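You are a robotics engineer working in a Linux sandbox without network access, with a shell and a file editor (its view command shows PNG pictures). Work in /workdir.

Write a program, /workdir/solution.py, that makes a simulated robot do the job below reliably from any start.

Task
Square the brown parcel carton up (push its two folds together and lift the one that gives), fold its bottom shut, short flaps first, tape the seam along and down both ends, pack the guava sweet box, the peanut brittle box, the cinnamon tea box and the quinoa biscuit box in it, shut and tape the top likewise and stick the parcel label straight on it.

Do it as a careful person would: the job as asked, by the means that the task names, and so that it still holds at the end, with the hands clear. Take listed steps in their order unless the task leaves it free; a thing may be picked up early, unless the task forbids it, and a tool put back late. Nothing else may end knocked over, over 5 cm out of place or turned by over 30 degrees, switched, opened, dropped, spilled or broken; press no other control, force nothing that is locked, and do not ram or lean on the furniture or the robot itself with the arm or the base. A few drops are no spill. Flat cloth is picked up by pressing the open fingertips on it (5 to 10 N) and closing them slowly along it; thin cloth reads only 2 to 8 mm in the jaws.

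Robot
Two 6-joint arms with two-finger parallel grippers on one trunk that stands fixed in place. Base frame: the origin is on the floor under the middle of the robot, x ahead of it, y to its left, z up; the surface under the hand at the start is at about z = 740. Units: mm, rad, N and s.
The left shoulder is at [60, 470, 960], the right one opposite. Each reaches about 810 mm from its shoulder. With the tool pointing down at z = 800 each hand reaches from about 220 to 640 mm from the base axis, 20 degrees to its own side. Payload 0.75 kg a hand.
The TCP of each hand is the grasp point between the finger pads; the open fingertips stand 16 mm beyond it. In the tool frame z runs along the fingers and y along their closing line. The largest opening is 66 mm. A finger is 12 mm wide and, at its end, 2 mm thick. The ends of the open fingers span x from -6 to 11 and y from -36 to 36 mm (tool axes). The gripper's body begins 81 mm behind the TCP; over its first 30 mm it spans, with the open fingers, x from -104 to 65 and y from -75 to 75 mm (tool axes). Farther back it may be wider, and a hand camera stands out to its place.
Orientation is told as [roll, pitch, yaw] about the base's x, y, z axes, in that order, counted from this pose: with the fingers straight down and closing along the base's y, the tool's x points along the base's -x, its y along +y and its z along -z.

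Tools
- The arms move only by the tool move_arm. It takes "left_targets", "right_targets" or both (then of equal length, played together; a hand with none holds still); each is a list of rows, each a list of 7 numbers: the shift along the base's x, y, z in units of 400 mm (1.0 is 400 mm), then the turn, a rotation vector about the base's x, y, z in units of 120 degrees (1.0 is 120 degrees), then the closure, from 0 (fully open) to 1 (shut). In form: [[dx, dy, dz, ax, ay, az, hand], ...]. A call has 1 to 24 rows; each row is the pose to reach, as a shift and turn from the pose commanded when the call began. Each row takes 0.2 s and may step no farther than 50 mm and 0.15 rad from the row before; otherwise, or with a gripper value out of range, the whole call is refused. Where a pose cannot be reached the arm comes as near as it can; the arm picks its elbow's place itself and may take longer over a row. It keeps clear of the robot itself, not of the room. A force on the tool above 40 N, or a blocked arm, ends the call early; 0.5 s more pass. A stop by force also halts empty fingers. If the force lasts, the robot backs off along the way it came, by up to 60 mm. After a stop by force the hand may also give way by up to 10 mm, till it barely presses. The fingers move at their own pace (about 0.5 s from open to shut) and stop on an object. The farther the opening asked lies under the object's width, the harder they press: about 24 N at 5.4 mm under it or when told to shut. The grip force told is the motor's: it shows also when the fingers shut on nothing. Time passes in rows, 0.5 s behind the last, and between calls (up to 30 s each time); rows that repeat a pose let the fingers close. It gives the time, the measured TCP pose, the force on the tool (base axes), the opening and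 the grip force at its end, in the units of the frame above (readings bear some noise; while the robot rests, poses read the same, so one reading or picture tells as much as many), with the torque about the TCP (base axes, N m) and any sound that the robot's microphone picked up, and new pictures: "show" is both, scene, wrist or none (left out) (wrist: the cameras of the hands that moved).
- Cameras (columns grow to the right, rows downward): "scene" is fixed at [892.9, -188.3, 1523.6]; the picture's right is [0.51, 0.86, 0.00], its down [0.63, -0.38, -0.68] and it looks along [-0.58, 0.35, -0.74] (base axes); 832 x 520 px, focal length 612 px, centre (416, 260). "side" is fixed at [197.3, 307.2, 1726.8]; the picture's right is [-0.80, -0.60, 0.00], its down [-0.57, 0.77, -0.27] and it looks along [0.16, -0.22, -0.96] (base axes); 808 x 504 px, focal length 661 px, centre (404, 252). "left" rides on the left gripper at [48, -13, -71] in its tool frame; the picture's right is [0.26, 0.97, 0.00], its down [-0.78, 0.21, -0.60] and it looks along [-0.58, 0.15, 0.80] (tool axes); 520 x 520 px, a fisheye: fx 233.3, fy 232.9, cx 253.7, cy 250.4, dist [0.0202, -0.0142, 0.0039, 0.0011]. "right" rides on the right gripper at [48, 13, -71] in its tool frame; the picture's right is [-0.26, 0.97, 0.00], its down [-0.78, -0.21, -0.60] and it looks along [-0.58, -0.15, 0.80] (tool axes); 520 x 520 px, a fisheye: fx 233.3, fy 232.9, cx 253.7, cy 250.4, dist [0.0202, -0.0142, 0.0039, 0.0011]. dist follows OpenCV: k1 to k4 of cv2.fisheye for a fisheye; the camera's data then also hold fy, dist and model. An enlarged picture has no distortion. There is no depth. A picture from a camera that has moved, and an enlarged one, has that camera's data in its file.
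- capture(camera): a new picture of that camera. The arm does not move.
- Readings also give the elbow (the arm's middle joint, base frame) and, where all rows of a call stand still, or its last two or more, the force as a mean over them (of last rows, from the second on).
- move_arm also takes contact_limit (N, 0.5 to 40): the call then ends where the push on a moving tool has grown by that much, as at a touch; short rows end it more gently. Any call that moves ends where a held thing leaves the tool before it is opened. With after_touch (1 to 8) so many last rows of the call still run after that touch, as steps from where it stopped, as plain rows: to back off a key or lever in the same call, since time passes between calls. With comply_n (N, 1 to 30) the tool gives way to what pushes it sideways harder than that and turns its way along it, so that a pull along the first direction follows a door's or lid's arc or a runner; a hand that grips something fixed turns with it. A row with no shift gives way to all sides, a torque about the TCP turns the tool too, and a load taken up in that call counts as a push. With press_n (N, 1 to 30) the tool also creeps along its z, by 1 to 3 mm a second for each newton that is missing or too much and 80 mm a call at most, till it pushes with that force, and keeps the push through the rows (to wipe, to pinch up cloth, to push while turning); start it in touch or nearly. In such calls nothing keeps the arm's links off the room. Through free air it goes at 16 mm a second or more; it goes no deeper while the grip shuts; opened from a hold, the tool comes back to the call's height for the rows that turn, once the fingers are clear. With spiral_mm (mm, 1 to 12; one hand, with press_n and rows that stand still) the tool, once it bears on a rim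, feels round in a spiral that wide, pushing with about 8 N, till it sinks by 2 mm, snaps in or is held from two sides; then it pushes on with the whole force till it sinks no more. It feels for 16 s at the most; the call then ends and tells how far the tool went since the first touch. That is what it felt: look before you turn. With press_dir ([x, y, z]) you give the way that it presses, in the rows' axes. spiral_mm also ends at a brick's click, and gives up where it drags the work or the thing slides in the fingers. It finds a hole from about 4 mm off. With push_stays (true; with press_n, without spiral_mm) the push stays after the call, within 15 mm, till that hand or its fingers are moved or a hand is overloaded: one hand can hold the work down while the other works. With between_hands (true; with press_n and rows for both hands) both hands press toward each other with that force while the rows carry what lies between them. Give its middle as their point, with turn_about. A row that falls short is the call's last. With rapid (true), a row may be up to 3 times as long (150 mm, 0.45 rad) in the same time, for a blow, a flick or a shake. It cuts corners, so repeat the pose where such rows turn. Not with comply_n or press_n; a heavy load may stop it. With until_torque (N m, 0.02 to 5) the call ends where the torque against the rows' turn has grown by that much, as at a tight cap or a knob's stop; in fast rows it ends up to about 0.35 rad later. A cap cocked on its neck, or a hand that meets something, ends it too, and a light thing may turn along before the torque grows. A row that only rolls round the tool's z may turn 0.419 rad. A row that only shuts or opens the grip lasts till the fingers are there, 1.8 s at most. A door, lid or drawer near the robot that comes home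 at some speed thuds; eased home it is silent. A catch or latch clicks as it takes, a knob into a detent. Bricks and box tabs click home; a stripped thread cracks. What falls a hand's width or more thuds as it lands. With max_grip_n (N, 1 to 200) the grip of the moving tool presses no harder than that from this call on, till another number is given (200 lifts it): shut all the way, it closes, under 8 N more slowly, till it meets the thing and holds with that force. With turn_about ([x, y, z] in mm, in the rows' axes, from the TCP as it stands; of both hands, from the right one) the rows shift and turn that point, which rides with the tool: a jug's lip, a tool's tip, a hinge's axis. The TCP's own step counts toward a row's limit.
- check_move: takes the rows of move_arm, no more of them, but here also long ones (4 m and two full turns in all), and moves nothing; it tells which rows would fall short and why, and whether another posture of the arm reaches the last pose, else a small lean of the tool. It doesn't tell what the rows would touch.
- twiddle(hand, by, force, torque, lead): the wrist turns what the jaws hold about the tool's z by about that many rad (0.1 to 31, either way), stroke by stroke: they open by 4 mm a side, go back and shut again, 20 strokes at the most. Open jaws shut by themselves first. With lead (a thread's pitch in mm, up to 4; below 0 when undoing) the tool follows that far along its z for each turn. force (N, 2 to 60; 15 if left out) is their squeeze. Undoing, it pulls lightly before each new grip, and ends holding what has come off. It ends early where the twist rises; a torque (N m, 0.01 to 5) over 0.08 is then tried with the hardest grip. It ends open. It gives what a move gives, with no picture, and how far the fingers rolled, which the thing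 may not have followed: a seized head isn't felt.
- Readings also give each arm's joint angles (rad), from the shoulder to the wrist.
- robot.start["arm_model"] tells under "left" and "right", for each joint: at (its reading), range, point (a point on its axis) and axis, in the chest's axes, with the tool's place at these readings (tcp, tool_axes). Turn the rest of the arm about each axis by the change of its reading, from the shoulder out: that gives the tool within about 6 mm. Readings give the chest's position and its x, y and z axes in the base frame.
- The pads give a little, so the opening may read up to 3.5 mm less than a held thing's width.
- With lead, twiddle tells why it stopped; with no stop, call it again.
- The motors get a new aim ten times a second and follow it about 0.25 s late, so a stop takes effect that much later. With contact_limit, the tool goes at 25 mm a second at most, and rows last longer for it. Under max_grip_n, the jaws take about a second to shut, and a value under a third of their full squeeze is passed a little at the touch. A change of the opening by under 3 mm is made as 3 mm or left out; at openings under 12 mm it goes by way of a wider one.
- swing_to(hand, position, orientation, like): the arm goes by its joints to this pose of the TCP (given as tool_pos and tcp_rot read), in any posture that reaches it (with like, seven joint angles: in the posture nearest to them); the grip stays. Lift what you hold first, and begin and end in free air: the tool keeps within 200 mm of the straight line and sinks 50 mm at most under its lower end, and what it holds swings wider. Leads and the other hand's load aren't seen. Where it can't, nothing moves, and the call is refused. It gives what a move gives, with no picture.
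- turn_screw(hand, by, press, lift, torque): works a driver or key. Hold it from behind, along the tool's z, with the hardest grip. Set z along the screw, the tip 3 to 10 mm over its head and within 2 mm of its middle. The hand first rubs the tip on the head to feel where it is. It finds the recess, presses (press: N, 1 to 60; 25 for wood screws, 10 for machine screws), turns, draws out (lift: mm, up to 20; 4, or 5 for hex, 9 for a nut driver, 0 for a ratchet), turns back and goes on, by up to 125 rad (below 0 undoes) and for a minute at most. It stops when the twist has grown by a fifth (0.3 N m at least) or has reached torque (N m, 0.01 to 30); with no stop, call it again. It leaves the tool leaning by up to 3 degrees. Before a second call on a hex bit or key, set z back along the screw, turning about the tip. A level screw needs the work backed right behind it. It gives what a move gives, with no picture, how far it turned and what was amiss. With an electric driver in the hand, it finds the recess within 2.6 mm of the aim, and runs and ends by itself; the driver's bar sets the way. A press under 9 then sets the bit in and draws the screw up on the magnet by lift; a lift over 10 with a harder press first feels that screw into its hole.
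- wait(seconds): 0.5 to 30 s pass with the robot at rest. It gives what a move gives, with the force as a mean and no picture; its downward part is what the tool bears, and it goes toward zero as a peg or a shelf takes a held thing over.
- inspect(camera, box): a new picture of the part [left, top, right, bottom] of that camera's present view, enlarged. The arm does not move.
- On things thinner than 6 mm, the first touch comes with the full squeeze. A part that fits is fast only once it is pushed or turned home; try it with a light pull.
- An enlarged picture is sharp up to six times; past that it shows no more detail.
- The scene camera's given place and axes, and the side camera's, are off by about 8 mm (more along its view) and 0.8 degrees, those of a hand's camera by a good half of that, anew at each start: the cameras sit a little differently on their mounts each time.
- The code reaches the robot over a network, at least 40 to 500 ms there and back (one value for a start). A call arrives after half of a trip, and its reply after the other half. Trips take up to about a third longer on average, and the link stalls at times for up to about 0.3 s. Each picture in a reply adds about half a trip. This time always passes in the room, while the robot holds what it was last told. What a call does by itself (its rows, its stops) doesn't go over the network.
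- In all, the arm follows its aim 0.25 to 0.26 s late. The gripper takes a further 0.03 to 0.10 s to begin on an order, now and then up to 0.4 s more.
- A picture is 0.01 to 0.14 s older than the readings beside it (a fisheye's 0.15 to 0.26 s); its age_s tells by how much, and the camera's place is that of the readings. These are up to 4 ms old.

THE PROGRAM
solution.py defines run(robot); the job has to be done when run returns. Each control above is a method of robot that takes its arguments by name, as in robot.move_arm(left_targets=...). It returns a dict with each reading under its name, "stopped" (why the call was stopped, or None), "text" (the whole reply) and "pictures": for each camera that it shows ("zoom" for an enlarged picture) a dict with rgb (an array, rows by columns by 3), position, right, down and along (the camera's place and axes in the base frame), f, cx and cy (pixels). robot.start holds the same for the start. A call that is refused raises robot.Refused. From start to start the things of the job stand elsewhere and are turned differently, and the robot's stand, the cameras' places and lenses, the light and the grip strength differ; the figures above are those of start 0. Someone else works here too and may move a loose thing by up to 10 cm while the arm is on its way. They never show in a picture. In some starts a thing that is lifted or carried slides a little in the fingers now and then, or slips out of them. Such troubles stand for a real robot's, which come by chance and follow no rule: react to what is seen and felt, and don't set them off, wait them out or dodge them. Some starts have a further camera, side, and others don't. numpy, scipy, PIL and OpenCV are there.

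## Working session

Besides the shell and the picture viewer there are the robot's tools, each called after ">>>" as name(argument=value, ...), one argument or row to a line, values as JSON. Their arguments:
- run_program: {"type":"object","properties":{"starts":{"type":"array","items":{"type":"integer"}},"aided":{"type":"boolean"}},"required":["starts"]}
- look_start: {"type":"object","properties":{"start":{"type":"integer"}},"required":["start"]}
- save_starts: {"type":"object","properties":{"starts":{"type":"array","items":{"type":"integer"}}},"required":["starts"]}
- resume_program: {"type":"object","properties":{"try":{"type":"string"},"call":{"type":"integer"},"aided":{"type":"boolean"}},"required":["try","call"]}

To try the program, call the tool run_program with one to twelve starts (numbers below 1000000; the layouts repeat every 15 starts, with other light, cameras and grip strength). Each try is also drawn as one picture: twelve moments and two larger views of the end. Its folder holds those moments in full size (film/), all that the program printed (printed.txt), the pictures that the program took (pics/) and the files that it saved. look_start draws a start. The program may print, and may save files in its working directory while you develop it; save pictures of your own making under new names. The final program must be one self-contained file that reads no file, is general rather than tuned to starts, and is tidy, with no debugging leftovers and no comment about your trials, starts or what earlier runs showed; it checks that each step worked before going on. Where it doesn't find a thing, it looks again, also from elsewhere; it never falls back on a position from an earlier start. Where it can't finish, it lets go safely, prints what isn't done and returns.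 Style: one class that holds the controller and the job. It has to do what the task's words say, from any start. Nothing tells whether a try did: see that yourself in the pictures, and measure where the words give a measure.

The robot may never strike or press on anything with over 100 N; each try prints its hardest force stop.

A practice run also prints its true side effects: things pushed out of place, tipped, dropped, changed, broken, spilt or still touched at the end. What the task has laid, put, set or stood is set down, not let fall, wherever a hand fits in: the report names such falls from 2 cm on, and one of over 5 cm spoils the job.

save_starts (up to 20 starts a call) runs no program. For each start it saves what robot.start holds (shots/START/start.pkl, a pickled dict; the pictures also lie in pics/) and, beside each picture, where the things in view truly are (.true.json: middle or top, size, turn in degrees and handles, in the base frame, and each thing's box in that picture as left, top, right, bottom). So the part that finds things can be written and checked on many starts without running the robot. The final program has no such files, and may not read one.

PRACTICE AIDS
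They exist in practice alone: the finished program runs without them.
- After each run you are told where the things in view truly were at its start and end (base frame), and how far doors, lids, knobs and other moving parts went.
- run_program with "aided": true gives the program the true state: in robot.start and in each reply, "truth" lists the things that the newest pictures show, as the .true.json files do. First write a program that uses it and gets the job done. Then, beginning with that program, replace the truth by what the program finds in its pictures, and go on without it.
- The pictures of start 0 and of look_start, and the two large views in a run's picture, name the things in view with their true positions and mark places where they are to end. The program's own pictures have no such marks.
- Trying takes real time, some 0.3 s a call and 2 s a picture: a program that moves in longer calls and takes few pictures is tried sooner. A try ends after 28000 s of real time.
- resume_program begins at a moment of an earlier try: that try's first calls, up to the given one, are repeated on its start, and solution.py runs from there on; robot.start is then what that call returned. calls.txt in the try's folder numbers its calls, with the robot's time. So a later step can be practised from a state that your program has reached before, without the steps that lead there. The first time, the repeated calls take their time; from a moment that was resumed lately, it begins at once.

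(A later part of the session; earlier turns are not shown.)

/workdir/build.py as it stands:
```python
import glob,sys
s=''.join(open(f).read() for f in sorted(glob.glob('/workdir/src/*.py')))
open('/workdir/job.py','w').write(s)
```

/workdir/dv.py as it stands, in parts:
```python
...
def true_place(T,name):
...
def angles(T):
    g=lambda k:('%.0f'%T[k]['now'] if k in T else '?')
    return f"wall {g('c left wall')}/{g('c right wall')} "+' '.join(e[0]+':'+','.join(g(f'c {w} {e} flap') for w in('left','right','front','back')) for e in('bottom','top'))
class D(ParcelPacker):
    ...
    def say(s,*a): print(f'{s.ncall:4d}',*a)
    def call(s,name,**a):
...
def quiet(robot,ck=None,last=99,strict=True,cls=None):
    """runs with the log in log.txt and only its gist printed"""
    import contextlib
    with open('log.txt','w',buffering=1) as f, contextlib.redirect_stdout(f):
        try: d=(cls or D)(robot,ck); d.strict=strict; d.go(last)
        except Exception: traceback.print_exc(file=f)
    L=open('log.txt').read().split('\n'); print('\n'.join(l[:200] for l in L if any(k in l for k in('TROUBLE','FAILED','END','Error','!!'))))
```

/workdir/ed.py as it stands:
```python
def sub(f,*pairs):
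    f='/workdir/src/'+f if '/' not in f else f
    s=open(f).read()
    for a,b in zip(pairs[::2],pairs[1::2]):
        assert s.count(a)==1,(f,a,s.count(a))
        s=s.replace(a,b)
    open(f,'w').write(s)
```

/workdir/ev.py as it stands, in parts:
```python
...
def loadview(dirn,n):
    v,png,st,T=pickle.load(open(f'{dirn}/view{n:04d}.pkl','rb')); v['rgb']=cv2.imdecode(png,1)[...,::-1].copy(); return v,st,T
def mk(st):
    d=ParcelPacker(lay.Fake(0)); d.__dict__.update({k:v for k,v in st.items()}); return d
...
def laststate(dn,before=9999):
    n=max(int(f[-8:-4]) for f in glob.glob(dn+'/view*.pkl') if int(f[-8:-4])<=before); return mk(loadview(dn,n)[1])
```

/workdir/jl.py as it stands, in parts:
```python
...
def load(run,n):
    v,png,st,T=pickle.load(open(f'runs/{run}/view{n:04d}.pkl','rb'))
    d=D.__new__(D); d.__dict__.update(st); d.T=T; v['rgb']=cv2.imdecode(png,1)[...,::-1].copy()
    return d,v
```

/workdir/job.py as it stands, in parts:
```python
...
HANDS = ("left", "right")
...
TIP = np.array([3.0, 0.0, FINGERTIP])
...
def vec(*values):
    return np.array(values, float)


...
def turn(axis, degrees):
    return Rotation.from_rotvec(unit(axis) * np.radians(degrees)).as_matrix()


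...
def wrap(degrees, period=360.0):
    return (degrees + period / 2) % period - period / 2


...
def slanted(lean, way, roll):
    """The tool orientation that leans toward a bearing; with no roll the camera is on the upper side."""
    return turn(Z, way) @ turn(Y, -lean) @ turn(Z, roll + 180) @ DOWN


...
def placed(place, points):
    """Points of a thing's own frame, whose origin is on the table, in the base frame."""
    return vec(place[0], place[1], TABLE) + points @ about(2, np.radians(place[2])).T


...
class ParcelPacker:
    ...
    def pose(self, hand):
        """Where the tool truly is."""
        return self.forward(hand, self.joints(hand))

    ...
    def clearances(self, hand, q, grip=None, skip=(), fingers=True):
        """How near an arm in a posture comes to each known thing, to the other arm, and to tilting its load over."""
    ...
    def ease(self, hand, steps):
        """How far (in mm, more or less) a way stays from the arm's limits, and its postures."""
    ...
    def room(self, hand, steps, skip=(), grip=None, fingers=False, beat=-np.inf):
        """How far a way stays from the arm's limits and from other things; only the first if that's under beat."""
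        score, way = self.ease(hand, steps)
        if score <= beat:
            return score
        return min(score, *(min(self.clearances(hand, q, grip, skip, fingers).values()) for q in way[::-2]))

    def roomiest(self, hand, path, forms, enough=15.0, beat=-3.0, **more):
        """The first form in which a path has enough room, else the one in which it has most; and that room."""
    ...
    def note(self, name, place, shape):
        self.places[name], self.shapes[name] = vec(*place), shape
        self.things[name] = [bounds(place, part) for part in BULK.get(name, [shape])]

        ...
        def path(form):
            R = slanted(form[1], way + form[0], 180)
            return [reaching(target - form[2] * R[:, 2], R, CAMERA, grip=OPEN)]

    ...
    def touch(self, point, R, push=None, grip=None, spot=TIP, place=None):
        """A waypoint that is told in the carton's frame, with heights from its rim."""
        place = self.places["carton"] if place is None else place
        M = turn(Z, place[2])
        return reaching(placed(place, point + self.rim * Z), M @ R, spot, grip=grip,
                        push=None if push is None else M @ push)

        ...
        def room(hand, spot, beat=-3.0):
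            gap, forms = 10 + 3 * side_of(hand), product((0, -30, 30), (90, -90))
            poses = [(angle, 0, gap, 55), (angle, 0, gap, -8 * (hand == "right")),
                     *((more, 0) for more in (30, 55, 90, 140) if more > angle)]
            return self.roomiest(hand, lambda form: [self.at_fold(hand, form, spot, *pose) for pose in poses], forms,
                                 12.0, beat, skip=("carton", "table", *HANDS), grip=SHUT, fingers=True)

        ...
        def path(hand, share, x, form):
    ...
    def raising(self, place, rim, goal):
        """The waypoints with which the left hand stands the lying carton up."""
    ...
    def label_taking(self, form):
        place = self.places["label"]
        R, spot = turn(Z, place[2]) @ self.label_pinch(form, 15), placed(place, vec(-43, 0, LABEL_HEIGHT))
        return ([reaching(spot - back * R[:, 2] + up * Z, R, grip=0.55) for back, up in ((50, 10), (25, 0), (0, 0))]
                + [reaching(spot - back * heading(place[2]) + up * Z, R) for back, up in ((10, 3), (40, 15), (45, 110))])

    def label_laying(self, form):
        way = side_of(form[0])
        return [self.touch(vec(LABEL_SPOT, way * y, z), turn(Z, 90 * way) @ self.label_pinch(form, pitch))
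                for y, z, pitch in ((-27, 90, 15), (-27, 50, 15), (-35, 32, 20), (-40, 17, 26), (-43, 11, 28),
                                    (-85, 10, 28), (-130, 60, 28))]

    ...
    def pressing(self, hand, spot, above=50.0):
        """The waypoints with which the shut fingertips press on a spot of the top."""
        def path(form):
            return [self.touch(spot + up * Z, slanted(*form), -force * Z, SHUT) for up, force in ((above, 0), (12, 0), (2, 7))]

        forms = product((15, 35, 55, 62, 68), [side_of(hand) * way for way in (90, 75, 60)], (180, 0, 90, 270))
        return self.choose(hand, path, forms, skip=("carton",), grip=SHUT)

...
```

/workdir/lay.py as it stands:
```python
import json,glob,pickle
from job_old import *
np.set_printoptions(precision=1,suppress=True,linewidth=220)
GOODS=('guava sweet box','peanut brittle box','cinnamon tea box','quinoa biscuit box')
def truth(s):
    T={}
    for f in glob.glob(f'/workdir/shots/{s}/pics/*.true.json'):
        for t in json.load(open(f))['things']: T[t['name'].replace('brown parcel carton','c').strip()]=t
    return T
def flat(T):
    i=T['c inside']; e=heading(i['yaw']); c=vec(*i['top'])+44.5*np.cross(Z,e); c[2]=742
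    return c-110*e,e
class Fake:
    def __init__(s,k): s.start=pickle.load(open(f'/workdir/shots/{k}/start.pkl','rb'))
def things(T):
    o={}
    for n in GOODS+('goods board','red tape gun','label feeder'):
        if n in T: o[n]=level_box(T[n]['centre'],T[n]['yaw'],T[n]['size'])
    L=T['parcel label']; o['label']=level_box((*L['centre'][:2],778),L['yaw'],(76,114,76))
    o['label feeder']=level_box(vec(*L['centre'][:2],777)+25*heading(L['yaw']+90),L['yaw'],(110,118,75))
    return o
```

```bash
cd /workdir; grep -h " stand_up 1152" runs/077_start*/moves.txt | cut -c1-110; grep -h "lay_label 163[356]" runs/077_start*/moves.txt | cut -c1-110; grep -h pressed runs/07[57]_start*/log.txt | cut -c1-150; cat t53.py
```

```text
99 stand_up 1152 | l [ 77.   48.5 198.1] lag [-0.5  0.3  1.2] F [0.8 0.5 6.6] w 2.5 
299 stand_up 1152 | l [ 70.1  55.6 124.7] lag [0.9 0.9 1.7] F [ 1.2 -0.3  2.6] w 2.3 
112 stand_up 1152 | l [103.1  49.4 200.3] lag [1.7 1.1 3.2] F [ 6.1 -0.9 11.4] w 2.5 
330 stand_up 1152 | l [ 78.4  50.2 130.8] lag [-0.2 -2.4  7.7] F [-3.5 -0.9 12.2] w 4.0 
100 stand_up 1152 | l [ 78.8  74.2 197.3] lag [0.  0.9 0.3] F [ 2.3 -0.1  4.3] w 2.4 
312 stand_up 1152 | l [ 74.   69.4 129.2] lag [1.9 1.2 6.2] F [ 1.  -1.7 12.6] w 3.4 
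83 stand_up 1152 | l [ 19.1  52.6 196.9] lag [ 1.6  0.1 -0.1] F [ 1.5 -0.2  2.2] w 2.3 
295 stand_up 1152 | l [113.   37.1 130. ] lag [2.3 0.5 7.1] F [ 0.3  0.3 13.8] w 3.6 
111 stand_up 1152 | l [ 87.   49.7 198.8] lag [-0.   4.3  1.8] F [ 6.1 -1.1 11.2] w 2.4 
382 stand_up 1152 | l [ 85.9  58.3 129.7] lag [ 0.4 -0.2  6.7] F [ 0.9 -1.6 12.8] w 3.4 
82 stand_up 1152 | l [ 72.9  39.7 200. ] lag [0.7 1.7 3. ] F [ 3.  -0.1  6. ] w 2.5 
294 stand_up 1152 | l [ 72.6  58.7 130.7] lag [ 2.7 -1.7  7.8] F [ 0.4 -0.2 14.7] w 3.7 
95 stand_up 1152 | l [ 54.9  64.3 198.7] lag [1.8 1.2 1.7] F [1.5 0.7 5.6] w 2.3 
366 stand_up 1152 | l [ 73.8  66.2 129.2] lag [0.9 2.3 6.3] F [ 0.8 -1.  10.7] w 3.5 
86 stand_up 1152 | l [  5.9  80.7 198.4] lag [0.2 2.8 1.4] F [3.3 0.3 6.3] w 2.6 
296 stand_up 1152 | l [ 71.5  67.7 130.7] lag [ 1.7 -0.7  7.7] F [-1.3 -0.3 14.1] w 3.5 
104 stand_up 1152 | l [ 57.7 109.8 199.9] lag [0.4 2.1 2.9] F [-0.1  0.3  4. ] w 2.5 
85 stand_up 1152 | l [ 60.1  39.3 197.9] lag [1.  2.5 0.9] F [3.1 0.2 5.4] w 2.5 
422 stand_up 1152 | l [ 74.6  60.6 129.7] lag [1.8 0.2 6.8] F [-0.8 -0.2 12.4] w 3.4 
87 stand_up 1152 | l [ 82.4  87.2 200. ] lag [0.4 2.3 3. ] F [-3.4 -0.2  6.8] w 2.7 
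715 lay_label 1633 | r [-30.5 -33.    8.2] lag [2.3 2.  6.1] F [-0.7 -2.  11.4] w 0.0 
717 lay_label 1635 | l [-32.4  84.7  12.7] lag [ 0.5 -0.3  2.7] F [-4.8 -2.4  2. ] w 13.0 
718 lay_label 1636 | l [-32.  128.8  60.5] lag [ 1.1 -1.2  0.5] F [ 0.4  0.5 -3.5] w 13.0 
751 lay_label 1633 | l [-34.8  35.4   3.2] lag [-1.7  0.5  1.2] F [-4.   1.2 16.1] w 0.0 
753 lay_label 1635 | r [-33.7 -85.5   9.4] lag [-0.7 -0.5 -0.6] F [ 2.   7.6 -3.8] w 12.9 
754 lay_label 1636 | r [ -32.2 -131.7   57.3] lag [ 0.8 -1.7 -2.7] F [ 2.4  7.2 -3.3] w 12.9 
1010 lay_label 1633 | r [-33.8 -32.9  10.7] lag [-0.8  2.   8.5] F [-0.6 -1.9 12.3] w 0.0 
1012 lay_label 1635 | l [-33.8  75.8   9.3] lag [-0.4 -9.2 -0.6] F [-3.  -6.2 -1.4] w 13.2 
1013 lay_label 1636 | l [-32.6 131.2  60.9] lag [0.4 1.1 1. ] F [ 0.7  0.1 -3.3] w 13.2 
874 lay_label 1633 | r [-33.4 -32.4   7.7] lag [-0.4  2.6  5.5] F [-0.7 -2.1  9.8] w 0.0 
876 lay_label 1635 | l [-31.8  83.4  10.2] lag [ 1.2 -1.5  0.1] F [-4.1 -2.5  1.3] w 13.2 
877 lay_label 1636 | l [-32.6 128.   58.7] lag [ 0.4 -2.  -1.3] F [-0.9 -1.4 -3.2] w 13.2 
783 lay_label 1633 | l [-34.5  35.9   3.7] lag [-1.5  0.8  1.7] F [-3.4  2.1 20.7] w 0.0 
785 lay_label 1635 | r [-33.7 -82.   12. ] lag [-0.7  2.9  2. ] F [ 1.5  8.4 -3.3] w 12.9 
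786 lay_label 1636 | r [ -32.6 -127.    59. ] lag [ 0.4  2.9 -1.1] F [ 1.   7.4 -4.2] w 13.1 
703 lay_label 1633 | l [-34.6  35.9   3.4] lag [-1.6  0.9  1.4] F [-4.2  2.8 15.5] w 0.0 
705 lay_label 1635 | r [-34.2 -83.7   9.5] lag [-1.2  1.2 -0.6] F [ 2.1  7.6 -5. ] w 12.8 
706 lay_label 1636 | r [ -33.4 -128.1   59. ] lag [-0.4  1.8 -1.1] F [ 1.3  5.8 -3.5] w 13.1 
896 lay_label 1633 | l [-35.1  36.3   2.9] lag [-2.   1.2  0.9] F [-4.3  2.1 19.2] w 0.0 
898 lay_label 1635 | r [-35.7 -84.6   9.7] lag [-2.8  0.4 -0.3] F [ 1.9  7.2 -4.3] w 12.9 
899 lay_label 1636 | r [ -34.9 -130.6   56. ] lag [-1.8 -0.6 -4. ] F [ 2.1  7.4 -4.7] w 12.9 
 752   pressed True (np.float64(0.9148969507834206), array([ 2.2, -3. ,  0.5])) [-29.1  -1.8   1.5]
 786   pressed True (np.float64(0.8979962012783883), array([ 5. ,  1. , -0.8])) [-26.9   1.1  -0.3]
1046   pressed False (np.float64(0.3523041814365332), array([-2. ,  1. , -1.4])) [-33.7   6.9  -2. ]
1077   pressed False (np.float64(0.4193818714390119), array([ 0. ,  4.8, -1.9])) [-33.7   6.9  -2. ]
 911   pressed True (np.float64(0.8755157141402409), array([-3.2,  0.5, -1.8])) [-35.9   2.2  -1.3]
 818   pressed True (np.float64(0.916965538666398), array([-0.5, -0.2,  1.2])) [-32.1   0.7   1.1]
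 739   pressed True (np.float64(0.9243899219944608), array([ 0.8,  2.5, -0.8])) [-32.9   2.7  -0.4]
 935   pressed True (np.float64(0.8999003768618895), array([ 2. ,  1. , -0.9])) [-32.2   0.9  -0.9]
from ev import *
ims=[]
for a in sys.argv[1:]:
    k,n=a.split(':'); dn=f'runs/{k}' if '_' in k else f'runs/077_start{k}'
    v,st,T=loadview(dn,int(n)); im=v['rgb'][...,::-1].copy(); cv2.putText(im,a,(5,20),0,.6,(0,255,255),2); ims.append(im)
    print(a,{k[:6]:(np.round(t['centre']).tolist(),t.get('yaw')) for k,t in T.items() if 'box' in k})
while len(ims)%3 and len(ims)>3: ims.append(ims[0]*0)
cv2.imwrite('v/m.png',np.vstack([np.hstack(ims[i:i+3]) for i in range(0,len(ims),3)]))
```

```bash
cd /workdir; python3 t53.py 33:1046 33:1077 32:786 >/dev/null; ls runs/077_start33/film | head -20
```

```text
00_0s.png
01_107s.png
02_221s.png
03_431s.png
04_764s.png
05_1050s.png
06_1300s.png
07_1634s.png
08_1979s.png
09_2143s.png
10_2303s.png
11_2630s.png
```

View /workdir/v/m.png

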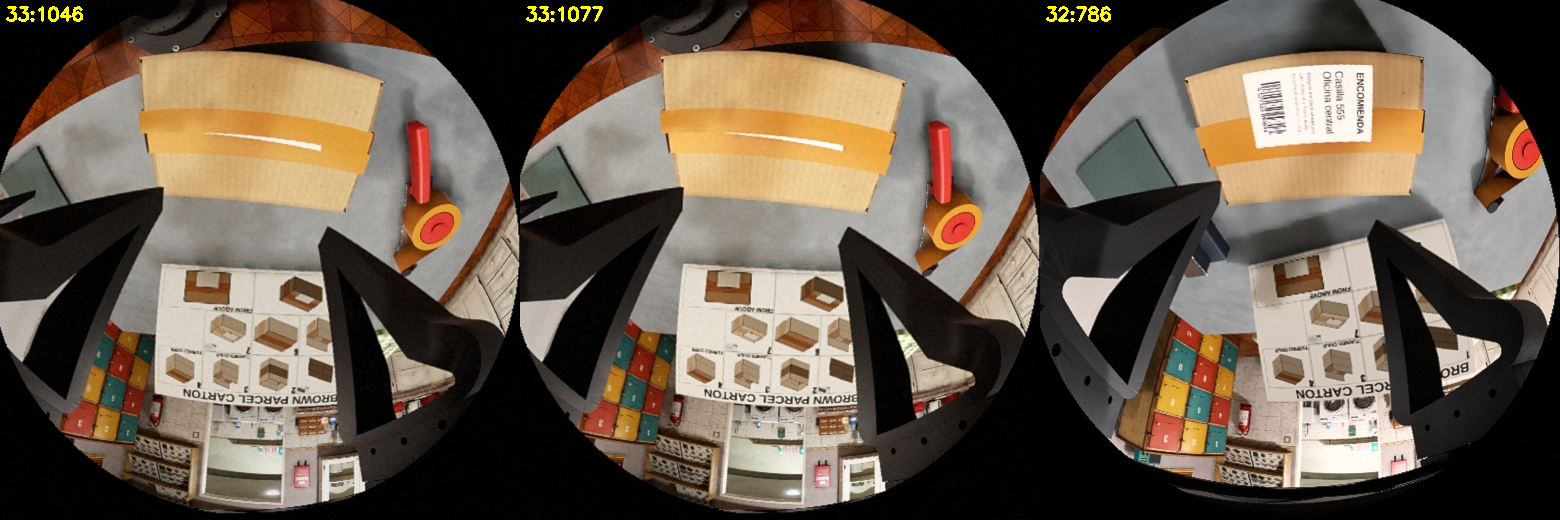

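```bash
cd /workdir; python3 - <<'EOF'
from ev import *
for k,ns in((33,(990,1019,1046,1077)),(32,(786,)),(30,(752,)),(35,(911,)),(36,(818,))):
    for n in ns:
        v,st,T=loadview(f'runs/077_start{k}',n); l=T.get('parcel label')
        print(k,n,l and (l['centre'],l['yaw'],l.get('tilt'),l['size']),[(f[2:7],T[f]['centre'][2],T[f]['now']) for f in T if 'top flap' in f])
EOF
grep -n "^10\(0[5-9]\|1[0-4]\)" runs/077_start33/calls.txt | cut -c1-250;  grep "^7\(4[6-9]\|5[0-5]\) " runs/077_start32/moves.txt | cut -c1-150
```

```text
33 990 ([618.0, -75.0, 815.0], -117.0, 0, [76.0, 114.0, 0.0]) [('right', 839.0, 90.0), ('back ', 843.0, 90.3), ('left ', 839.0, 90.0), ('front', 843.0, 90.2)]
33 1019 ([388.0, 334.0, 841.0], 165.0, 1, [76.0, 114.0, 0.0]) [('back ', 844.0, 88.0), ('right', 837.0, 93.2), ('front', 843.0, 90.6), ('left ', 835.0, 96.3)]
33 1046 ([388.0, 334.0, 841.0], 165.0, 1, [76.0, 114.0, 0.0]) [('right', 837.0, 93.1), ('back ', 844.0, 87.9), ('front', 843.0, 90.5), ('left ', 837.0, 93.7)]
33 1077 ([388.0, 334.0, 842.0], 165.0, 1, [76.0, 114.0, 0.0]) [('right', 837.0, 93.1), ('back ', 844.0, 87.9), ('front', 843.0, 90.5), ('left ', 837.0, 92.7)]
32 786 ([387.0, 263.0, 845.0], -12.0, 0, [76.0, 114.0, 0.0]) [('back ', 843.0, 90.3), ('front', 843.0, 90.2), ('right', 839.0, 90.0), ('left ', 839.0, 90.0)]
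30 752 ([384.0, 266.0, 845.0], 168.0, 0, [76.0, 114.0, 0.0]) [('back ', 843.0, 90.2), ('front', 843.0, 90.2), ('right', 839.0, 89.9), ('left ', 839.0, 89.9)]
35 911 ([382.0, 267.0, 845.0], 166.0, 0, [76.0, 114.0, 0.0]) [('back ', 843.0, 90.2), ('front', 843.0, 90.2), ('right', 839.0, 89.9), ('left ', 839.0, 89.9)]
36 818 ([372.0, 267.0, 845.0], -13.0, 0, [76.0, 114.0, 0.0]) [('back ', 843.0, 90.3), ('front', 843.0, 90.2), ('right', 839.0, 90.0), ('left ', 839.0, 90.0)]
1005:1005 2460.9 s move_arm
1006:1006 2462.4 s move_arm
1007:1007 2466.5 s move_arm
1008:1008 2470.3 s move_arm
1009:1009 2474.0 s move_arm
1010:1010 2476.9 s move_arm
1011:1011 2478.6 s move_arm
1012:1012 2482.3 s move_arm
1013:1013 2484.0 s move_arm
1014:1014 2485.6 s move_arm
746 travel 684 | r [  55.7 -103.3  131.6] lag [-0.3  1.3 -1.7] F [-2.  -5.4  2.5] w 0.0 
747 travel 684 | r [-33.6 -25.   88.3] lag [-0.6  2.  -1.8] F [-2.2 -6.9  3.6] w 0.0 
748 lay_label 1627 | r [-32.6 -28.4  47.9] lag [ 0.5 -1.3 -2. ] F [-0.8 -3.   4. ] w 0.0 
749 lay_label 1629 | r [-31.3 -42.3  13. ] lag [1.7 0.7 1.9] F [-2.6 -4.9  2.8] w 0.0 
750 travel 684 | l [-32.8  33.8  48.5] lag [ 0.2 -1.2 -1.5] F [-0.3  0.1  1.1] w 0.0 
751 lay_label 1633 | l [-34.8  35.4   3.2] lag [-1.7  0.5  1.2] F [-4.   1.2 16.1] w 0.0 
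752 release 1677 | r [-31.  -42.4  11.5] lag [2.  0.6 0.5] F [-1.1 -3.5  2.9] w 12.9 
753 lay_label 1635 | r [-33.7 -85.5   9.4] lag [-0.7 -0.5 -0.6] F [ 2.   7.6 -3.8] w 12.9 
754 lay_label 1636 | r [ -32.2 -131.7   57.3] lag [ 0.8 -1.7 -2.7] F [ 2.4  7.2 -3.3] w 12.9 
755 lay_label 1637 | l [-33.8  34.4  48.7] lag [-0.7 -0.6 -1.3] F [ 0.5  0.2 -3.6] w 0.0 
```

```bash
cd /workdir; cat > t58.py <<'EOF'
from ev import *
for k in range(30,42):
    dn=f'runs/077_start{k}'; out=[]
    for l in open(dn+'/moves.txt'):
        if ' stand_up 1152' in l:
            n=int(l.split()[0]); d=laststate(dn,n); rim,goal=(INVERTED,STATION) if n<200 else (UPRIGHT,PACKING)
            forms=list(product((25, 35, 15, 0, -15, 45), (1, -1))); res=[]
            def choose(hand,path,fs,**m):
                res.extend((f,round(d.room(hand,path(f),**m))) for f in forms[:6]); res.append(d.roomiest(hand,path,fs,**m)[1])
            d.choose=choose; d.raising(d.places['carton'],rim,goal)
            print(k,n,d.places['carton'],res[-1],[r for _,r in res[:-1]],l.split('lag')[1][:17])
EOF
python3 t58.py 2>&1 | tail -24
```

```text
Traceback (most recent call last):
  File "/workdir/t58.py", line 10, in <module>
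    d.choose=choose; d.raising(d.places['carton'],rim,goal)
                     ~~~~~~~~~^^^^^^^^^^^^^^^^^^^^^^^^^^^^^
  File "/workdir/job.py", line 1167, in raising
    return self.choose("left", path, product((25, 35, 15, 0, -15, 45), (1, -1)), skip=("carton", "right"))
           ~~~~~~~~~~~^^^^^^^^^^^^^^^^^^^^^^^^^^^^^^^^^^^^^^^^^^^^^^^^^^^^^^^^^^^^^^^^^^^^^^^^^^^^^^^^^^^^
  File "/workdir/t58.py", line 9, in choose
    res.extend((f,round(d.room(hand,path(f),**m))) for f in forms[:6]); res.append(d.roomiest(hand,path,fs,**m)[1])
    ~~~~~~~~~~^^^^^^^^^^^^^^^^^^^^^^^^^^^^^^^^^^^^^^^^^^^^^^^^^^^^^^^^
  File "/workdir/t58.py", line 9, in <genexpr>
    res.extend((f,round(d.room(hand,path(f),**m))) for f in forms[:6]); res.append(d.roomiest(hand,path,fs,**m)[1])
                  ~~~~~^^^^^^^^^^^^^^^^^^^^^^^^^^
OverflowError: cannot convert float infinity to integer
```

```bash
cd /workdir; sed -i 's/round(d.room(hand,path(f),\*\*m))/round(max(-99,d.room(hand,path(f),**m)))/' t58.py; python3 t58.py 2>&1 | tail -24; grep -h -A1 "^ *2\(8[6-9]\|9[0-3]\) .*stand_up 1148" runs/077_start*/moves.txt | cut -c1-120
```

```text
30 99 [396.8 237.7 -32.8] (25, 1) [14, -99, -99, -99, -4, -99]  [-0.5  0.3  1.2]
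30 299 [427.8 268.5  -8.6] (25, 1) [15, 15, 17, 16, 14, 11]  [0.9 0.9 1.7] F 
31 112 [377.  251.3 -33.1] (25, 1) [6, -99, -99, -99, -17, -99]  [1.7 1.1 3.2] F 
31 330 [420.  269.8  -7.1] (45, 1) [14, 14, 15, 14, 14, 14]  [-0.2 -2.4  7.7]
32 100 [385.2 204.9 -26. ] (15, 1) [7, -99, -99, -99, 9, -99]  [0.  0.9 0.3] F 
32 312 [420.5 259.2 -11.2] (45, 1) [14, 14, 14, 14, 14, 11]  [1.9 1.2 6.2] F 
33 83 [456.4 191.  -16.6] (15, 1) [4, -99, -99, -99, 16, -99]  [ 1.6  0.1 -0.1]
33 295 [393.5 276.5  -0.5] (45, 1) [14, 14, 14, 14, 13, 12]  [2.3 0.5 7.1] F 
35 111 [390.3 244.9 -32.5] (25, 1) [11, -99, -99, -99, -6, -99]  [-0.   4.3  1.8]
35 382 [412.5 264.5  -7. ] (45, 1) [14, 14, 14, 14, 14, 14]  [ 0.4 -0.2  6.7]
36 82 [418.4 193.8   3.6] (15, 1) [12, -99, -99, -99, 14, -99]  [0.7 1.7 3. ] F 
36 294 [424.2 266.2 -11. ] (45, 1) [14, 14, 14, 14, 14, -7]  [ 2.7 -1.7  7.8]
37 95 [440.4 169.1   4.6] (0, 1) [-99, -99, -99, -99, 14, -99]  [1.8 1.2 1.7] F 
37 366 [420.  264.5 -11.8] (45, 1) [14, 14, 14, 14, 14, 1]  [0.9 2.3 6.3] F 
38 86 [441.3 173.9 -32.6] (15, 1) [7, -99, -99, -99, 20, -99]  [0.2 2.8 1.4] F 
38 296 [421.5 260.5 -12.5] (45, 1) [14, 14, 14, 14, 14, 3]  [ 1.7 -0.7  7.7]
39 104 [391.4 162.  -24.5] (0, 1) [12, -99, -99, -99, 12, -99]  [0.4 2.1 2.9] F 
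40 85 [421.5 215.8 -14.8] (0, 1) [12, -99, -99, -99, 14, -99]  [1.  2.5 0.9] F 
40 422 [422.8 264.2  -9.2] (45, 1) [14, 14, 15, 14, 14, 14]  [1.8 0.2 6.8] F 
41 87 [378.6 192.5 -24.2] (0, 1) [4, -99, -99, -99, 4, -99]  [0.4 2.3 3. ] F 
291 stand_up 1148 | l [-71.9   0.3 154.4] lag [-0.4  0.3 -0.6] F [-0.5 -1.3  2. ] w 65.7 
292 grasp 1667 | l [-71.3   0.4 156.4] lag [0.1 0.5 1.1] F [-0.6 -2.6  5.9] w 3.6 
--
290 stand_up 1148 | l [-71.6  -0.2 155.1] lag [-0.1 -0.2  0. ] F [-0.4 -1.6  1.5] w 65.8 
291 grasp 1667 | l [-70.6  -0.  157.1] lag [ 0.9 -0.   1.9] F [ 0.2 -2.   7.2] w 3.7 
--
292 stand_up 1148 | l [-72.4  -1.1 154.3] lag [-1.  -1.1 -0.6] F [ 0.1 -0.6  1.9] w 65.6 
293 grasp 1667 | l [-71.6  -1.  156.6] lag [-0.2 -0.9  1.3] F [-1.  -1.4  7.1] w 3.5 
```

```bash
cd /workdir; cp solution.py sol_gundrop.py; python3 - <<'EOF'
from ed import sub
sub('30_carton.py','product((25, 35, 15, 0, -15, 45), (1, -1)), skip','product((25, 15, 0, -15), (1, -1)), 10.0, skip')
EOF
python3 build.py; ls runs/077_start33/s2*.ck; cat > solution.py <<'EOF'
import sys; sys.path.insert(0,'/workdir')
from dv import *
class E(D):
    def lab(s,tag):
        s.call('capture',camera='scene'); l=s.T.get('parcel label'); c=s.places['carton']; M=turn(Z,-c[2]); o=placed(c,s.rim*Z)
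        s.say(tag,l and (M@(l['centre']-o),l['yaw'],l['tilt']),angles(s.T),*[(M@(s.pose(h)[0]+s.pose(h)[1]@TIP-o),vec(*s.reading[h+'_wrist_force'])) for h in HANDS],true_place(s.T,'carton'))
    def move(s,*a,**k):
        if sys._getframe(1).f_code.co_name in('lay_label','release'):
            h=next(h for h in HANDS if h in k); path=k.pop(h)
            for st in ([path] if isinstance(path,Step) else path): super().move(**{h:st},**k); s.lab(h)
        else: super().move(*a,**k)
def run(robot):
    quiet(robot,'/workdir/runs/077_start33/s22_1003.ck',last=23,cls=E)
EOF
```

```text
runs/077_start33/s20_983.ck
runs/077_start33/s21_986.ck
runs/077_start33/s22_1003.ck
runs/077_start33/s23_1014.ck
```

>>> resume_program(
  try="077_start33",
  call=1003,
  aided=true,
)

```text
start 33: the program ran to its end; ended at 2493 s after 26 calls; force stops 3, the hardest at 42 N; side effects: none; picture: runs/081_start33/film.png
truly, at the start (base frame, mm): brown parcel carton middle [495.0, 248.0, 742.0], turned -102.0 degrees; guava sweet box middle [401.0, -147.0, 768.0], turned -88.0 degrees; brown parcel carton inside top [451.0, 257.0, 818.0], turned -102.0 degrees; peanut brittle box middle [405.0, -259.0, 766.0], turned -88.0 degrees; cinnamon tea box middle [487.0, -143.0, 769.0], turned -88.0 degrees; quinoa biscuit box middle [491.0, -255.0, 767.0], turned -88.0 degrees; parcel label middle [618.0, -75.0, 815.0], turned -117.0 degrees; brown parcel carton back bottom flap middle [376.0, 120.0, 751.0], turned to 0.0 degrees (shut 90.0, open 0.0); brown parcel carton back wall middle [463.0, 101.0, 751.0], turned to 178.0 degrees (shut 90.0, open 0.0); brown parcel carton front bottom flap middle [408.0, 267.0, 742.0], turned to 0.0 degrees (shut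 90.0, open 0.0); goods board middle [446.0, -201.0, 744.0], turned -88.0 degrees; brown parcel carton left bottom flap middle [419.0, 300.0, 748.0], turned to 0.0 degrees (shut 90.0, open 0.0); brown parcel carton left wall middle [502.0, 282.0, 748.0], turned to 2.0 degrees (shut 90.0, open 0.0); brown parcel carton back top flap middle [550.0, 83.0, 751.0], turned to 0.0 degrees (shut 90.0, open 0.0); brown parcel carton front top flap middle [582.0, 229.0, 742.0], turned to 0.0 degrees (shut 90.0, open 0.0); brown parcel carton left top flap middle [585.0, 264.0, 748.0], turned to 0.0 degrees (shut 90.0, open 0.0)
truly, at the end (base frame, mm): brown parcel carton middle [483.0, 247.0, 792.0], turned -105.0 degrees; guava sweet box middle [464.0, 293.0, 766.0], turned 75.0 degrees; brown parcel carton inside top [409.0, 267.0, 748.0], turned -105.0 degrees; peanut brittle box middle [445.0, 215.0, 765.0], turned -101.0 degrees; cinnamon tea box middle [385.0, 324.0, 767.0], turned -102.0 degrees; quinoa biscuit box middle [353.0, 239.0, 765.0], turned -111.0 degrees; parcel label middle [377.0, 275.0, 845.0], turned 165.0 degrees; brown parcel carton right top flap middle [388.0, 193.0, 839.0], turned to 89.9 degrees (shut 90.0, open 0.0); brown parcel carton back top flap middle [370.0, 271.0, 843.0], turned to 90.2 degrees (shut 90.0, open 0.0); brown parcel carton front top flap middle [446.0, 257.0, 843.0], turned to 90.2 degrees (shut 90.0, open 0.0); brown parcel carton left top flap middle [428.0, 335.0, 839.0], turned to 89.9 degrees (shut 90.0, open 0.0); brown parcel carton back wall middle [333.0, 281.0, 792.0], turned to 92.1 degrees (shut 90.0, open 0.0); brown parcel carton right wall middle [380.0, 156.0, 792.0], turned to 87.9 degrees (shut 90.0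, open 0.0); brown parcel carton left wall middle [436.0, 372.0, 792.0], turned to 87.9 degrees (shut 90.0, open 0.0); brown parcel carton back bottom flap middle [370.0, 271.0, 742.0], turned to 90.0 degrees (shut 90.0, open 0.0); brown parcel carton front bottom flap middle [446.0, 257.0, 742.0], turned to 90.0 degrees (shut 90.0, open 0.0)
truly, parts that move: brown parcel carton back bottom flap turns from 90 (shut) to 0 (open) degrees: 0 at the start, -5.4 to 90.3 on the way, 90 at the end; brown parcel carton back wall turns from 90 (shut) to 0 (open) degrees: 178 at the start, 45 to 178 on the way, 92.1 at the end; brown parcel carton front bottom flap turns from 90 (shut) to 0 (open) degrees: 0 at the start, -0.1 to 90.3 on the way, 90 at the end; brown parcel carton left bottom flap turns from 90 (shut) to 0 (open) degrees: 0 at the start, 0 to 143.6 on the way, 89.7 at the end; brown parcel carton left wall turns from 90 (shut) to 0 (open) degrees: 2 at the start, 2 to 135 on the way, 87.9 at the end; brown parcel carton back top flap turns from 90 (shut) to 0 (open) degrees: 0 at the start, -1.5 to 90.3 on the way, 90.2 at the end; brown parcel carton front top flap turns from 90 (shut) to 0 (open) degrees: 0 at the start, -5.9 to 90.3 on the way, 90.2 at the end; brown parcel carton left top flap turns from 90 (shut) to 0 (open) degrees: 0 at the start, -0.6 to 132.5 on the way, 89.9 at the end
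1029 END stage 23 t=2492
```

```bash
cd /workdir; cat runs/081_start33/log.txt | sed 's/array//g' | cut -c1-250
```

```text
resume /workdir/runs/077_start33/s22_1003.ck
1003 == 22 lay it on the top t=2454/0
1007 left (([-32.4,  -9.5,  29. ]), 165.0, 31) wall 88/? b:90,?,90,90 t:90,90,90,90 (([-32.9,  27.8,  50.3]), ([ 0.3, -0.4,  1.7])) (([  63.3, -674. ,  240.1]), ([ 1.1,  0.3, -0.6])) [409.  263.5 -14.5]
1009 left (([-32.2,  -6.4,  20. ]), 165.0, 20) wall 88/? b:90,?,90,90 t:90,90,90,90 (([-32.9,  36.1,  31.8]), ([-2.1, -0.5,  1.2])) (([  63.4, -674.1,  240.1]), ([ 1.3,  0.6, -1.2])) [409.  263.5 -14.5]
1011 left (([-32.5,  -1.3,  13. ]), 165.0, 6) wall 88/? b:90,?,90,90 t:90,90,90,90 (([-33.4,  41.7,  17.5]), ([ 5.5,  0.4, -3.1])) (([  63.3, -674.1,  240.2]), ([0.9, 0.4, 0.5])) [409.  263.5 -14.5]
1013 left (([-33.5,  -1.5,  11. ]), 165.0, 3) wall 88/? b:90,?,90,90 t:90,90,90,90 (([-33.7,  41.7,  12.4]), ([ 4.5, -1.2, -3.2])) (([  63.3, -674.1,  240.2]), ([ 0.8, -0.6, -0.9])) [408.2 263.9 -14.9]
1017 right (([-33.5,  -1.5,  11. ]), 164.0, 2) wall 88/88 b:90,?,90,90 t:90,90,90,90 (([-33.7,  41.8,  13. ]), ([ 3.2, -0.9, -2.2])) (([-31.7, -34. ,  15.9]), ([-1.5,  1. ,  0.7])) [408.2 264.  -14.8]
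1019 right (([-33.5,  -1.5,  11. ]), 165.0, 0) wall 88/? b:90,?,90,90 t:90,90,90,90 (([-33.9,  42. ,  12.5]), ([ 3.8, -0.8, -2.9])) (([-31.5, -33.4,  10.8]), ([ 0. ,  0.7, 11. ])) [407.9 263.9 -14.7]
1021 left (([-33.8,  -0.6,   8. ]), 165.0, 0) wall 88/? b:90,?,90,90 t:90,90,90,90 (([-33.9,  41.2,  13.5]), ([ 3. , -0.4, -2. ])) (([-31.9, -33.4,  10.8]), ([ 0.2,  0.1, 11.8])) [407.9 263.9 -14.7]
1023 left (([-33.1,   0.6,   2. ]), 165.0, 0) wall 88/? b:90,?,90,90 t:90,90,90,90 (([-33. ,  84.9,  10.5]), ([-5. , -0.8,  1.4])) (([-31.9, -33.3,  10.8]), ([ 0.2, -1. , 12.1])) [407.9 263.9 -14.7]
1025 left (([-33.1,   0.6,   2. ]), 165.0, 0) wall 88/? b:90,?,90,90 t:90,90,90,90 (([-33.7, 130.8,  59.3]), ([ 0.8, -0.3, -2.9])) (([-32. , -33.3,  10.8]), ([ 0.9, -0.4, 11.3])) [407.9 263.9 -14.7]
1027 right (([-33.1,   0.6,   2. ]), 165.0, 0) wall 88/88 b:90,?,90,90 t:90,90,90,90 (([-33.5, 130.9,  59.6]), ([ 1.1, -0.1, -1.6])) (([-33.3, -34.7,  10.6]), ([ 3.1,  4.5, -6.2])) [408.  264.  -14.7]
1029 right (([-33.1,   0.6,   2. ]), 165.0, 0) wall 88/88 b:?,?,90,90 t:90,90,90,90 (([-33.2, 131.1,  60. ]), ([ 1.7, -0.2, -2.8])) (([-34.2, -35.9,  47.3]), ([ 2. ,  2.2, -3.7])) [408.  264.  -14.7]
1029 END stage 23 t=2492
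```

```bash
cd /workdir; python3 - <<'EOF'
s=open('solution.py').read()
s=s.replace("h=next(h for h in HANDS if h in k); path=k.pop(h)\n            for st in ([path] if isinstance(path,Step) else path): super().move(**{h:st},**k); s.lab(h)","super().move(*a,**k); s.lab('')")
s=s.replace("*[(M@(s.pose(h)[0]+s.pose(h)[1]@TIP-o),vec(*s.reading[h+'_wrist_force'])) for h in HANDS]","*[x for h in HANDS for x in(h[0],M@(s.pose(h)[0]+s.pose(h)[1]@TIP-o),vec(*s.reading[h+'_wrist_force']))]").replace("angles(s.T),","angles(s.T)[-14:],")
s=s.replace("def run","    def pressing(s,hand,spot,above=50.):\n        r=super().pressing(hand,spot,above); s.say('pin axes',(turn(Z,-s.places['carton'][2])@r[0].R).T.round(2).tolist()); return r\ndef run")
open('solution.py','w').write(s)
EOF
cat solution.py | tail -12
```

```text
class E(D):
    def lab(s,tag):
        s.call('capture',camera='scene'); l=s.T.get('parcel label'); c=s.places['carton']; M=turn(Z,-c[2]); o=placed(c,s.rim*Z)
        s.say(tag,l and (M@(l['centre']-o),l['yaw'],l['tilt']),angles(s.T)[-14:],*[x for h in HANDS for x in(h[0],M@(s.pose(h)[0]+s.pose(h)[1]@TIP-o),vec(*s.reading[h+'_wrist_force']))],true_place(s.T,'carton'))
    def move(s,*a,**k):
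        if sys._getframe(1).f_code.co_name in('lay_label','release'):
            super().move(*a,**k); s.lab('')
        else: super().move(*a,**k)
    def pressing(s,hand,spot,above=50.):
        r=super().pressing(hand,spot,above); s.say('pin axes',(turn(Z,-s.places['carton'][2])@r[0].R).T.round(2).tolist()); return r
def run(robot):
    quiet(robot,'/workdir/runs/077_start33/s22_1003.ck',last=23,cls=E)
```

>>> resume_program(
  try="077_start33",
  call=1003,
  aided=true,
)

```text
start 33: the program ran to its end; ended at 2488 s after 18 calls; force stops 0; side effects: none; picture: runs/082_start33/film.png
truly, at the start (base frame, mm): brown parcel carton middle [495.0, 248.0, 742.0], turned -102.0 degrees; guava sweet box middle [401.0, -147.0, 768.0], turned -88.0 degrees; brown parcel carton inside top [451.0, 257.0, 818.0], turned -102.0 degrees; peanut brittle box middle [405.0, -259.0, 766.0], turned -88.0 degrees; cinnamon tea box middle [487.0, -143.0, 769.0], turned -88.0 degrees; quinoa biscuit box middle [491.0, -255.0, 767.0], turned -88.0 degrees; parcel label middle [618.0, -75.0, 815.0], turned -117.0 degrees; brown parcel carton back bottom flap middle [376.0, 120.0, 751.0], turned to 0.0 degrees (shut 90.0, open 0.0); brown parcel carton back wall middle [463.0, 101.0, 751.0], turned to 178.0 degrees (shut 90.0, open 0.0); brown parcel carton front bottom flap middle [408.0, 267.0, 742.0], turned to 0.0 degrees (shut 90.0, open 0.0); goods board middle [446.0, -201.0, 744.0], turned -88.0 degrees; brown parcel carton left bottom flap middle [419.0, 300.0, 748.0], turned to 0.0 degrees (shut 90.0, open 0.0); brown parcel carton left wall middle [502.0, 282.0, 748.0], turned to 2.0 degrees (shut 90.0, open 0.0); brown parcel carton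 back top flap middle [550.0, 83.0, 751.0], turned to 0.0 degrees (shut 90.0, open 0.0); brown parcel carton front top flap middle [582.0, 229.0, 742.0], turned to 0.0 degrees (shut 90.0, open 0.0); brown parcel carton left top flap middle [585.0, 264.0, 748.0], turned to 0.0 degrees (shut 90.0, open 0.0)
truly, at the end (base frame, mm): brown parcel carton middle [483.0, 247.0, 792.0], turned -105.0 degrees; parcel label middle [377.0, 274.0, 845.0], turned 164.0 degrees; brown parcel carton right top flap middle [389.0, 193.0, 839.0], turned to 89.9 degrees (shut 90.0, open 0.0); brown parcel carton back top flap middle [370.0, 271.0, 843.0], turned to 90.2 degrees (shut 90.0, open 0.0); brown parcel carton front top flap middle [446.0, 257.0, 843.0], turned to 90.2 degrees (shut 90.0, open 0.0); brown parcel carton left top flap middle [428.0, 335.0, 839.0], turned to 89.9 degrees (shut 90.0, open 0.0); brown parcel carton back wall middle [333.0, 281.0, 792.0], turned to 92.1 degrees (shut 90.0, open 0.0); brown parcel carton right wall middle [380.0, 156.0, 792.0], turned to 87.9 degrees (shut 90.0, open 0.0); brown parcel carton left wall middle [437.0, 372.0, 792.0], turned to 87.9 degrees (shut 90.0, open 0.0); red tape gun middle [566.0, 597.0, 769.0], turned 18.0 degrees; label feeder middle [641.0, -86.0, 777.0], turned -117.0 degrees; carton leaflet middle [827.0, 259.0, 873.0], turned -99.0 degrees
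truly, parts that move: brown parcel carton back bottom flap turns from 90 (shut) to 0 (open) degrees: 0 at the start, 0 to 0 on the way, 0 at the end; brown parcel carton back wall turns from 90 (shut) to 0 (open) degrees: 178 at the start, 92.1 to 178 on the way, 92.1 at the end; brown parcel carton front bottom flap turns from 90 (shut) to 0 (open) degrees: 0 at the start, 0 to 0 on the way, 0 at the end; brown parcel carton left bottom flap turns from 90 (shut) to 0 (open) degrees: 0 at the start, 0 to 0 on the way, 0 at the end; brown parcel carton left wall turns from 90 (shut) to 0 (open) degrees: 2 at the start, 2 to 87.9 on the way, 87.9 at the end; brown parcel carton back top flap turns from 90 (shut) to 0 (open) degrees: 0 at the start, 0 to 90.3 on the way, 90.2 at the end; brown parcel carton front top flap turns from 90 (shut) to 0 (open) degrees: 0 at the start, 0 to 90.2 on the way, 90.2 at the end; brown parcel carton left top flap turns from 90 (shut) to 0 (open) degrees: 0 at the start, 0 to 90 on the way, 89.9 at the end
1021 END stage 23 t=2488
```

```bash
cd /workdir; cat runs/082_start33/log.txt | sed 's/array//g' | cut -c1-250
```

```text
resume /workdir/runs/077_start33/s22_1003.ck
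1003 == 22 lay it on the top t=2454/0
1007  (([-32.1, -10.5,  29. ]), 165.0, 31)  t:90,90,90,90 l [-32.9  27.4  50.3] [-0.5 -0.8  1.3] r [  63.3 -674.   239.9] [1.2 0.  0.2] [409.  263.5 -14.5]
1009  (([-33.2,  -2.5,  11. ]), 164.0, 0)  t:90,90,90,90 l [-33.3  41.   11.9] [ 4.1  0.2 -1.7] r [  63.2 -674.1  240. ] [1.3 0.4 0.3] [408.3 264.  -14.8]
1009 pin axes [[-0.0, -0.37, -0.93], [-1.0, 0.0, 0.0], [0.0, 0.93, -0.37]]
1013  (([-33.2,  -2.5,  11. ]), 164.0, 0)  t:90,90,90,90 l [-33.5  41.1  12.3] [ 2.8 -0.9 -3.1] r [-33.2 -32.8  10.5] [-1.5 -1.5 12.8] [408.3 264.  -14.8]
1015  (([-33.5,  -1.5,   8. ]), 164.0, 0)  t:90,90,90,90 l [-34.   42.2  12.6] [ 1.2 -0.9 -1.1] r [-33.2 -32.7  10.5] [-0.8 -1.4 12.2] [408.3 264.  -14.8]
1017  (([-32.8,  -0.3,   2. ]), 164.0, 0)  t:90,90,90,90 l [-32.9  84.5  10.5] [-3.6 -1.3  1.5] r [-32.9 -32.7  10.5] [-0.2 -1.2 11.6] [408.3 264.  -14.8]
1019  (([-32.8,  -0.3,   2. ]), 164.0, 0)  t:90,90,90,90 l [-33.3 131.3  59.6] [ 0.7 -0.9 -3.9] r [-32.7 -32.8  10.7] [-0.2 -1.6 12.1] [408.3 264.  -14.8]
1021  (([-32.8,  -0.3,   2. ]), 164.0, 0)  t:90,90,90,90 l [-33.1 132.   60.8] [ 1.8  0.1 -2. ] r [-33.3 -35.6  46.1] [ 1.4  1.7 -3.1] [408.3 264.  -14.8]
1021 END stage 23 t=2488
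```

```bash
cd /workdir; cat > t59.py <<'EOF'
from ev import *
d=mk(pickle.load(open('runs/077_start32/s21_'+[f for f in os.listdir('runs/077_start32') if f.startswith('s21')][0][4:],'rb')))
for n in list(d.things):
    if n in GOODS or n=='board': del d.things[n]
d.note('carton',STATION,d.shapes['carton'])
for k in range(15):
    f=(glob.glob(f'/workdir/runs/054_start{k}/views.pkl')+glob.glob(f'/workdir/runs/011_start{k}/views.pkl'))[0]
    T=pickle.load(open(f,'rb'))[4]; p=true_place(T,'label'); p[2]=wrap(p[2],180); d.note('label',p,d.shapes['label'])
    def room(form): return min(20, d.ease(form[0], d.label_taking(form) + d.label_laying(form))[0], d.room(form[0], d.label_taking(form), ("label", *HANDS), 0.55))
    o=[]
    for h in HANDS:
        fm=max(product([h], range(-30, 31, 5), (1, -1)),key=lambda f:room(f)-.3*abs(f[1])); o.append((fm,round(max(-99,room(fm)))))
    print(k,p,o)
for spot in ((-33,-35),(-33,-45),(-45,-48),(-55,-45)):
  for lean,way in product((52,56,60,64),(90,75,60)):
    st=[d.touch(vec(*spot,up), slanted(lean,way,0), None, SHUT) for up in (50,12,2)]
    e,w=d.ease('right',st)
    if w is not None and e>0: print(spot,lean,way,'ease %.0f'%e,'carton %.0f'%d.clearances('right',w[-1],SHUT,(),False)['carton'])
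EOF
python3 t59.py
```

```text
0 [548. -21.  -6.] [(('left', 0, 1), 20), (('right', 0, 1), 20)]
1 [562.   5. -12.] [(('left', 0, 1), 20), (('right', 10, -1), 11)]
2 [536. -27.  -1.] [(('left', -5, 1), 20), (('right', 0, 1), 20)]
3 [618. -75. -27.] [(('left', -10, 1), 19), (('right', 10, 1), 1)]
4 [576.   3.   8.] [(('left', -10, -1), 20), (('right', 0, 1), 20)]
5 [544.  32.  13.] [(('left', -5, -1), 20), (('right', 0, 1), 20)]
6 [529. -78.   0.] [(('left', -15, 1), 11), (('right', 0, 1), 20)]
7 [526. -71.   9.] [(('left', -15, -1), 0), (('right', 0, 1), 20)]
8 [646. -82.   2.] [(('left', -30, 1), -99), (('right', 0, 1), 20)]
9 [584. -68.   0.] [(('left', -15, -1), 6), (('right', 0, 1), 20)]
10 [624. -91.  16.] [(('left', -30, 1), -99), (('right', 0, -1), 20)]
11 [533. -31. -20.] [(('left', 0, 1), 20), (('right', 10, -1), 13)]
12 [650. -76.  15.] [(('left', -30, 1), -99), (('right', 0, -1), 20)]
13 [ 593. -101.    6.] [(('left', -30, 1), -99), (('right', 0, 1), 20)]
14 [597. -66.  23.] [(('left', -30, 1), -99), (('right', 0, -1), 20)]
(-33, -35) 52 90 ease 3 carton 13
(-33, -35) 52 75 ease 4 carton 13
(-33, -35) 56 90 ease 11 carton 10
(-33, -35) 56 75 ease 10 carton 10
(-33, -35) 56 60 ease 4 carton 10
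(-33, -35) 60 90 ease 15 carton 7
(-33, -35) 60 75 ease 15 carton 7
(-33, -35) 60 60 ease 9 carton 7
(-33, -35) 64 90 ease 16 carton 4
(-33, -35) 64 60 ease 11 carton 4
(-33, -45) 52 90 ease 15 carton 13
(-33, -45) 52 75 ease 5 carton 13
(-33, -45) 52 60 ease 9 carton 13
(-33, -45) 56 90 ease 20 carton 10
(-33, -45) 56 75 ease 11 carton 10
(-33, -45) 56 60 ease 15 carton 10
(-33, -45) 60 90 ease 23 carton 7
(-33, -45) 60 75 ease 8 carton 7
(-33, -45) 60 60 ease 18 carton 7
(-33, -45) 64 90 ease 23 carton 4
(-33, -45) 64 60 ease 19 carton 4
(-45, -48) 52 90 ease 21 carton 13
(-45, -48) 52 75 ease 12 carton 13
(-45, -48) 52 60 ease 14 carton 13
(-45, -48) 56 90 ease 25 carton 10
(-45, -48) 56 75 ease 21 carton 10
(-45, -48) 56 60 ease 19 carton 10
(-45, -48) 60 90 ease 26 carton 7
(-45, -48) 60 75 ease 6 carton 7
(-45, -48) 60 60 ease 21 carton 7
(-45, -48) 64 90 ease 21 carton 4
(-45, -48) 64 60 ease 22 carton 4
(-55, -45) 52 90 ease 21 carton 13
(-55, -45) 52 75 ease 17 carton 13
(-55, -45) 52 60 ease 12 carton 13
(-55, -45) 56 90 ease 25 carton 10
(-55, -45) 56 75 ease 25 carton 10
(-55, -45) 56 60 ease 17 carton 10
(-55, -45) 60 90 ease 24 carton 7
(-55, -45) 60 75 ease 8 carton 7
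(-55, -45) 60 60 ease 20 carton 7
(-55, -45) 64 90 ease 19 carton 4
(-55, -45) 64 60 ease 20 carton 4
```

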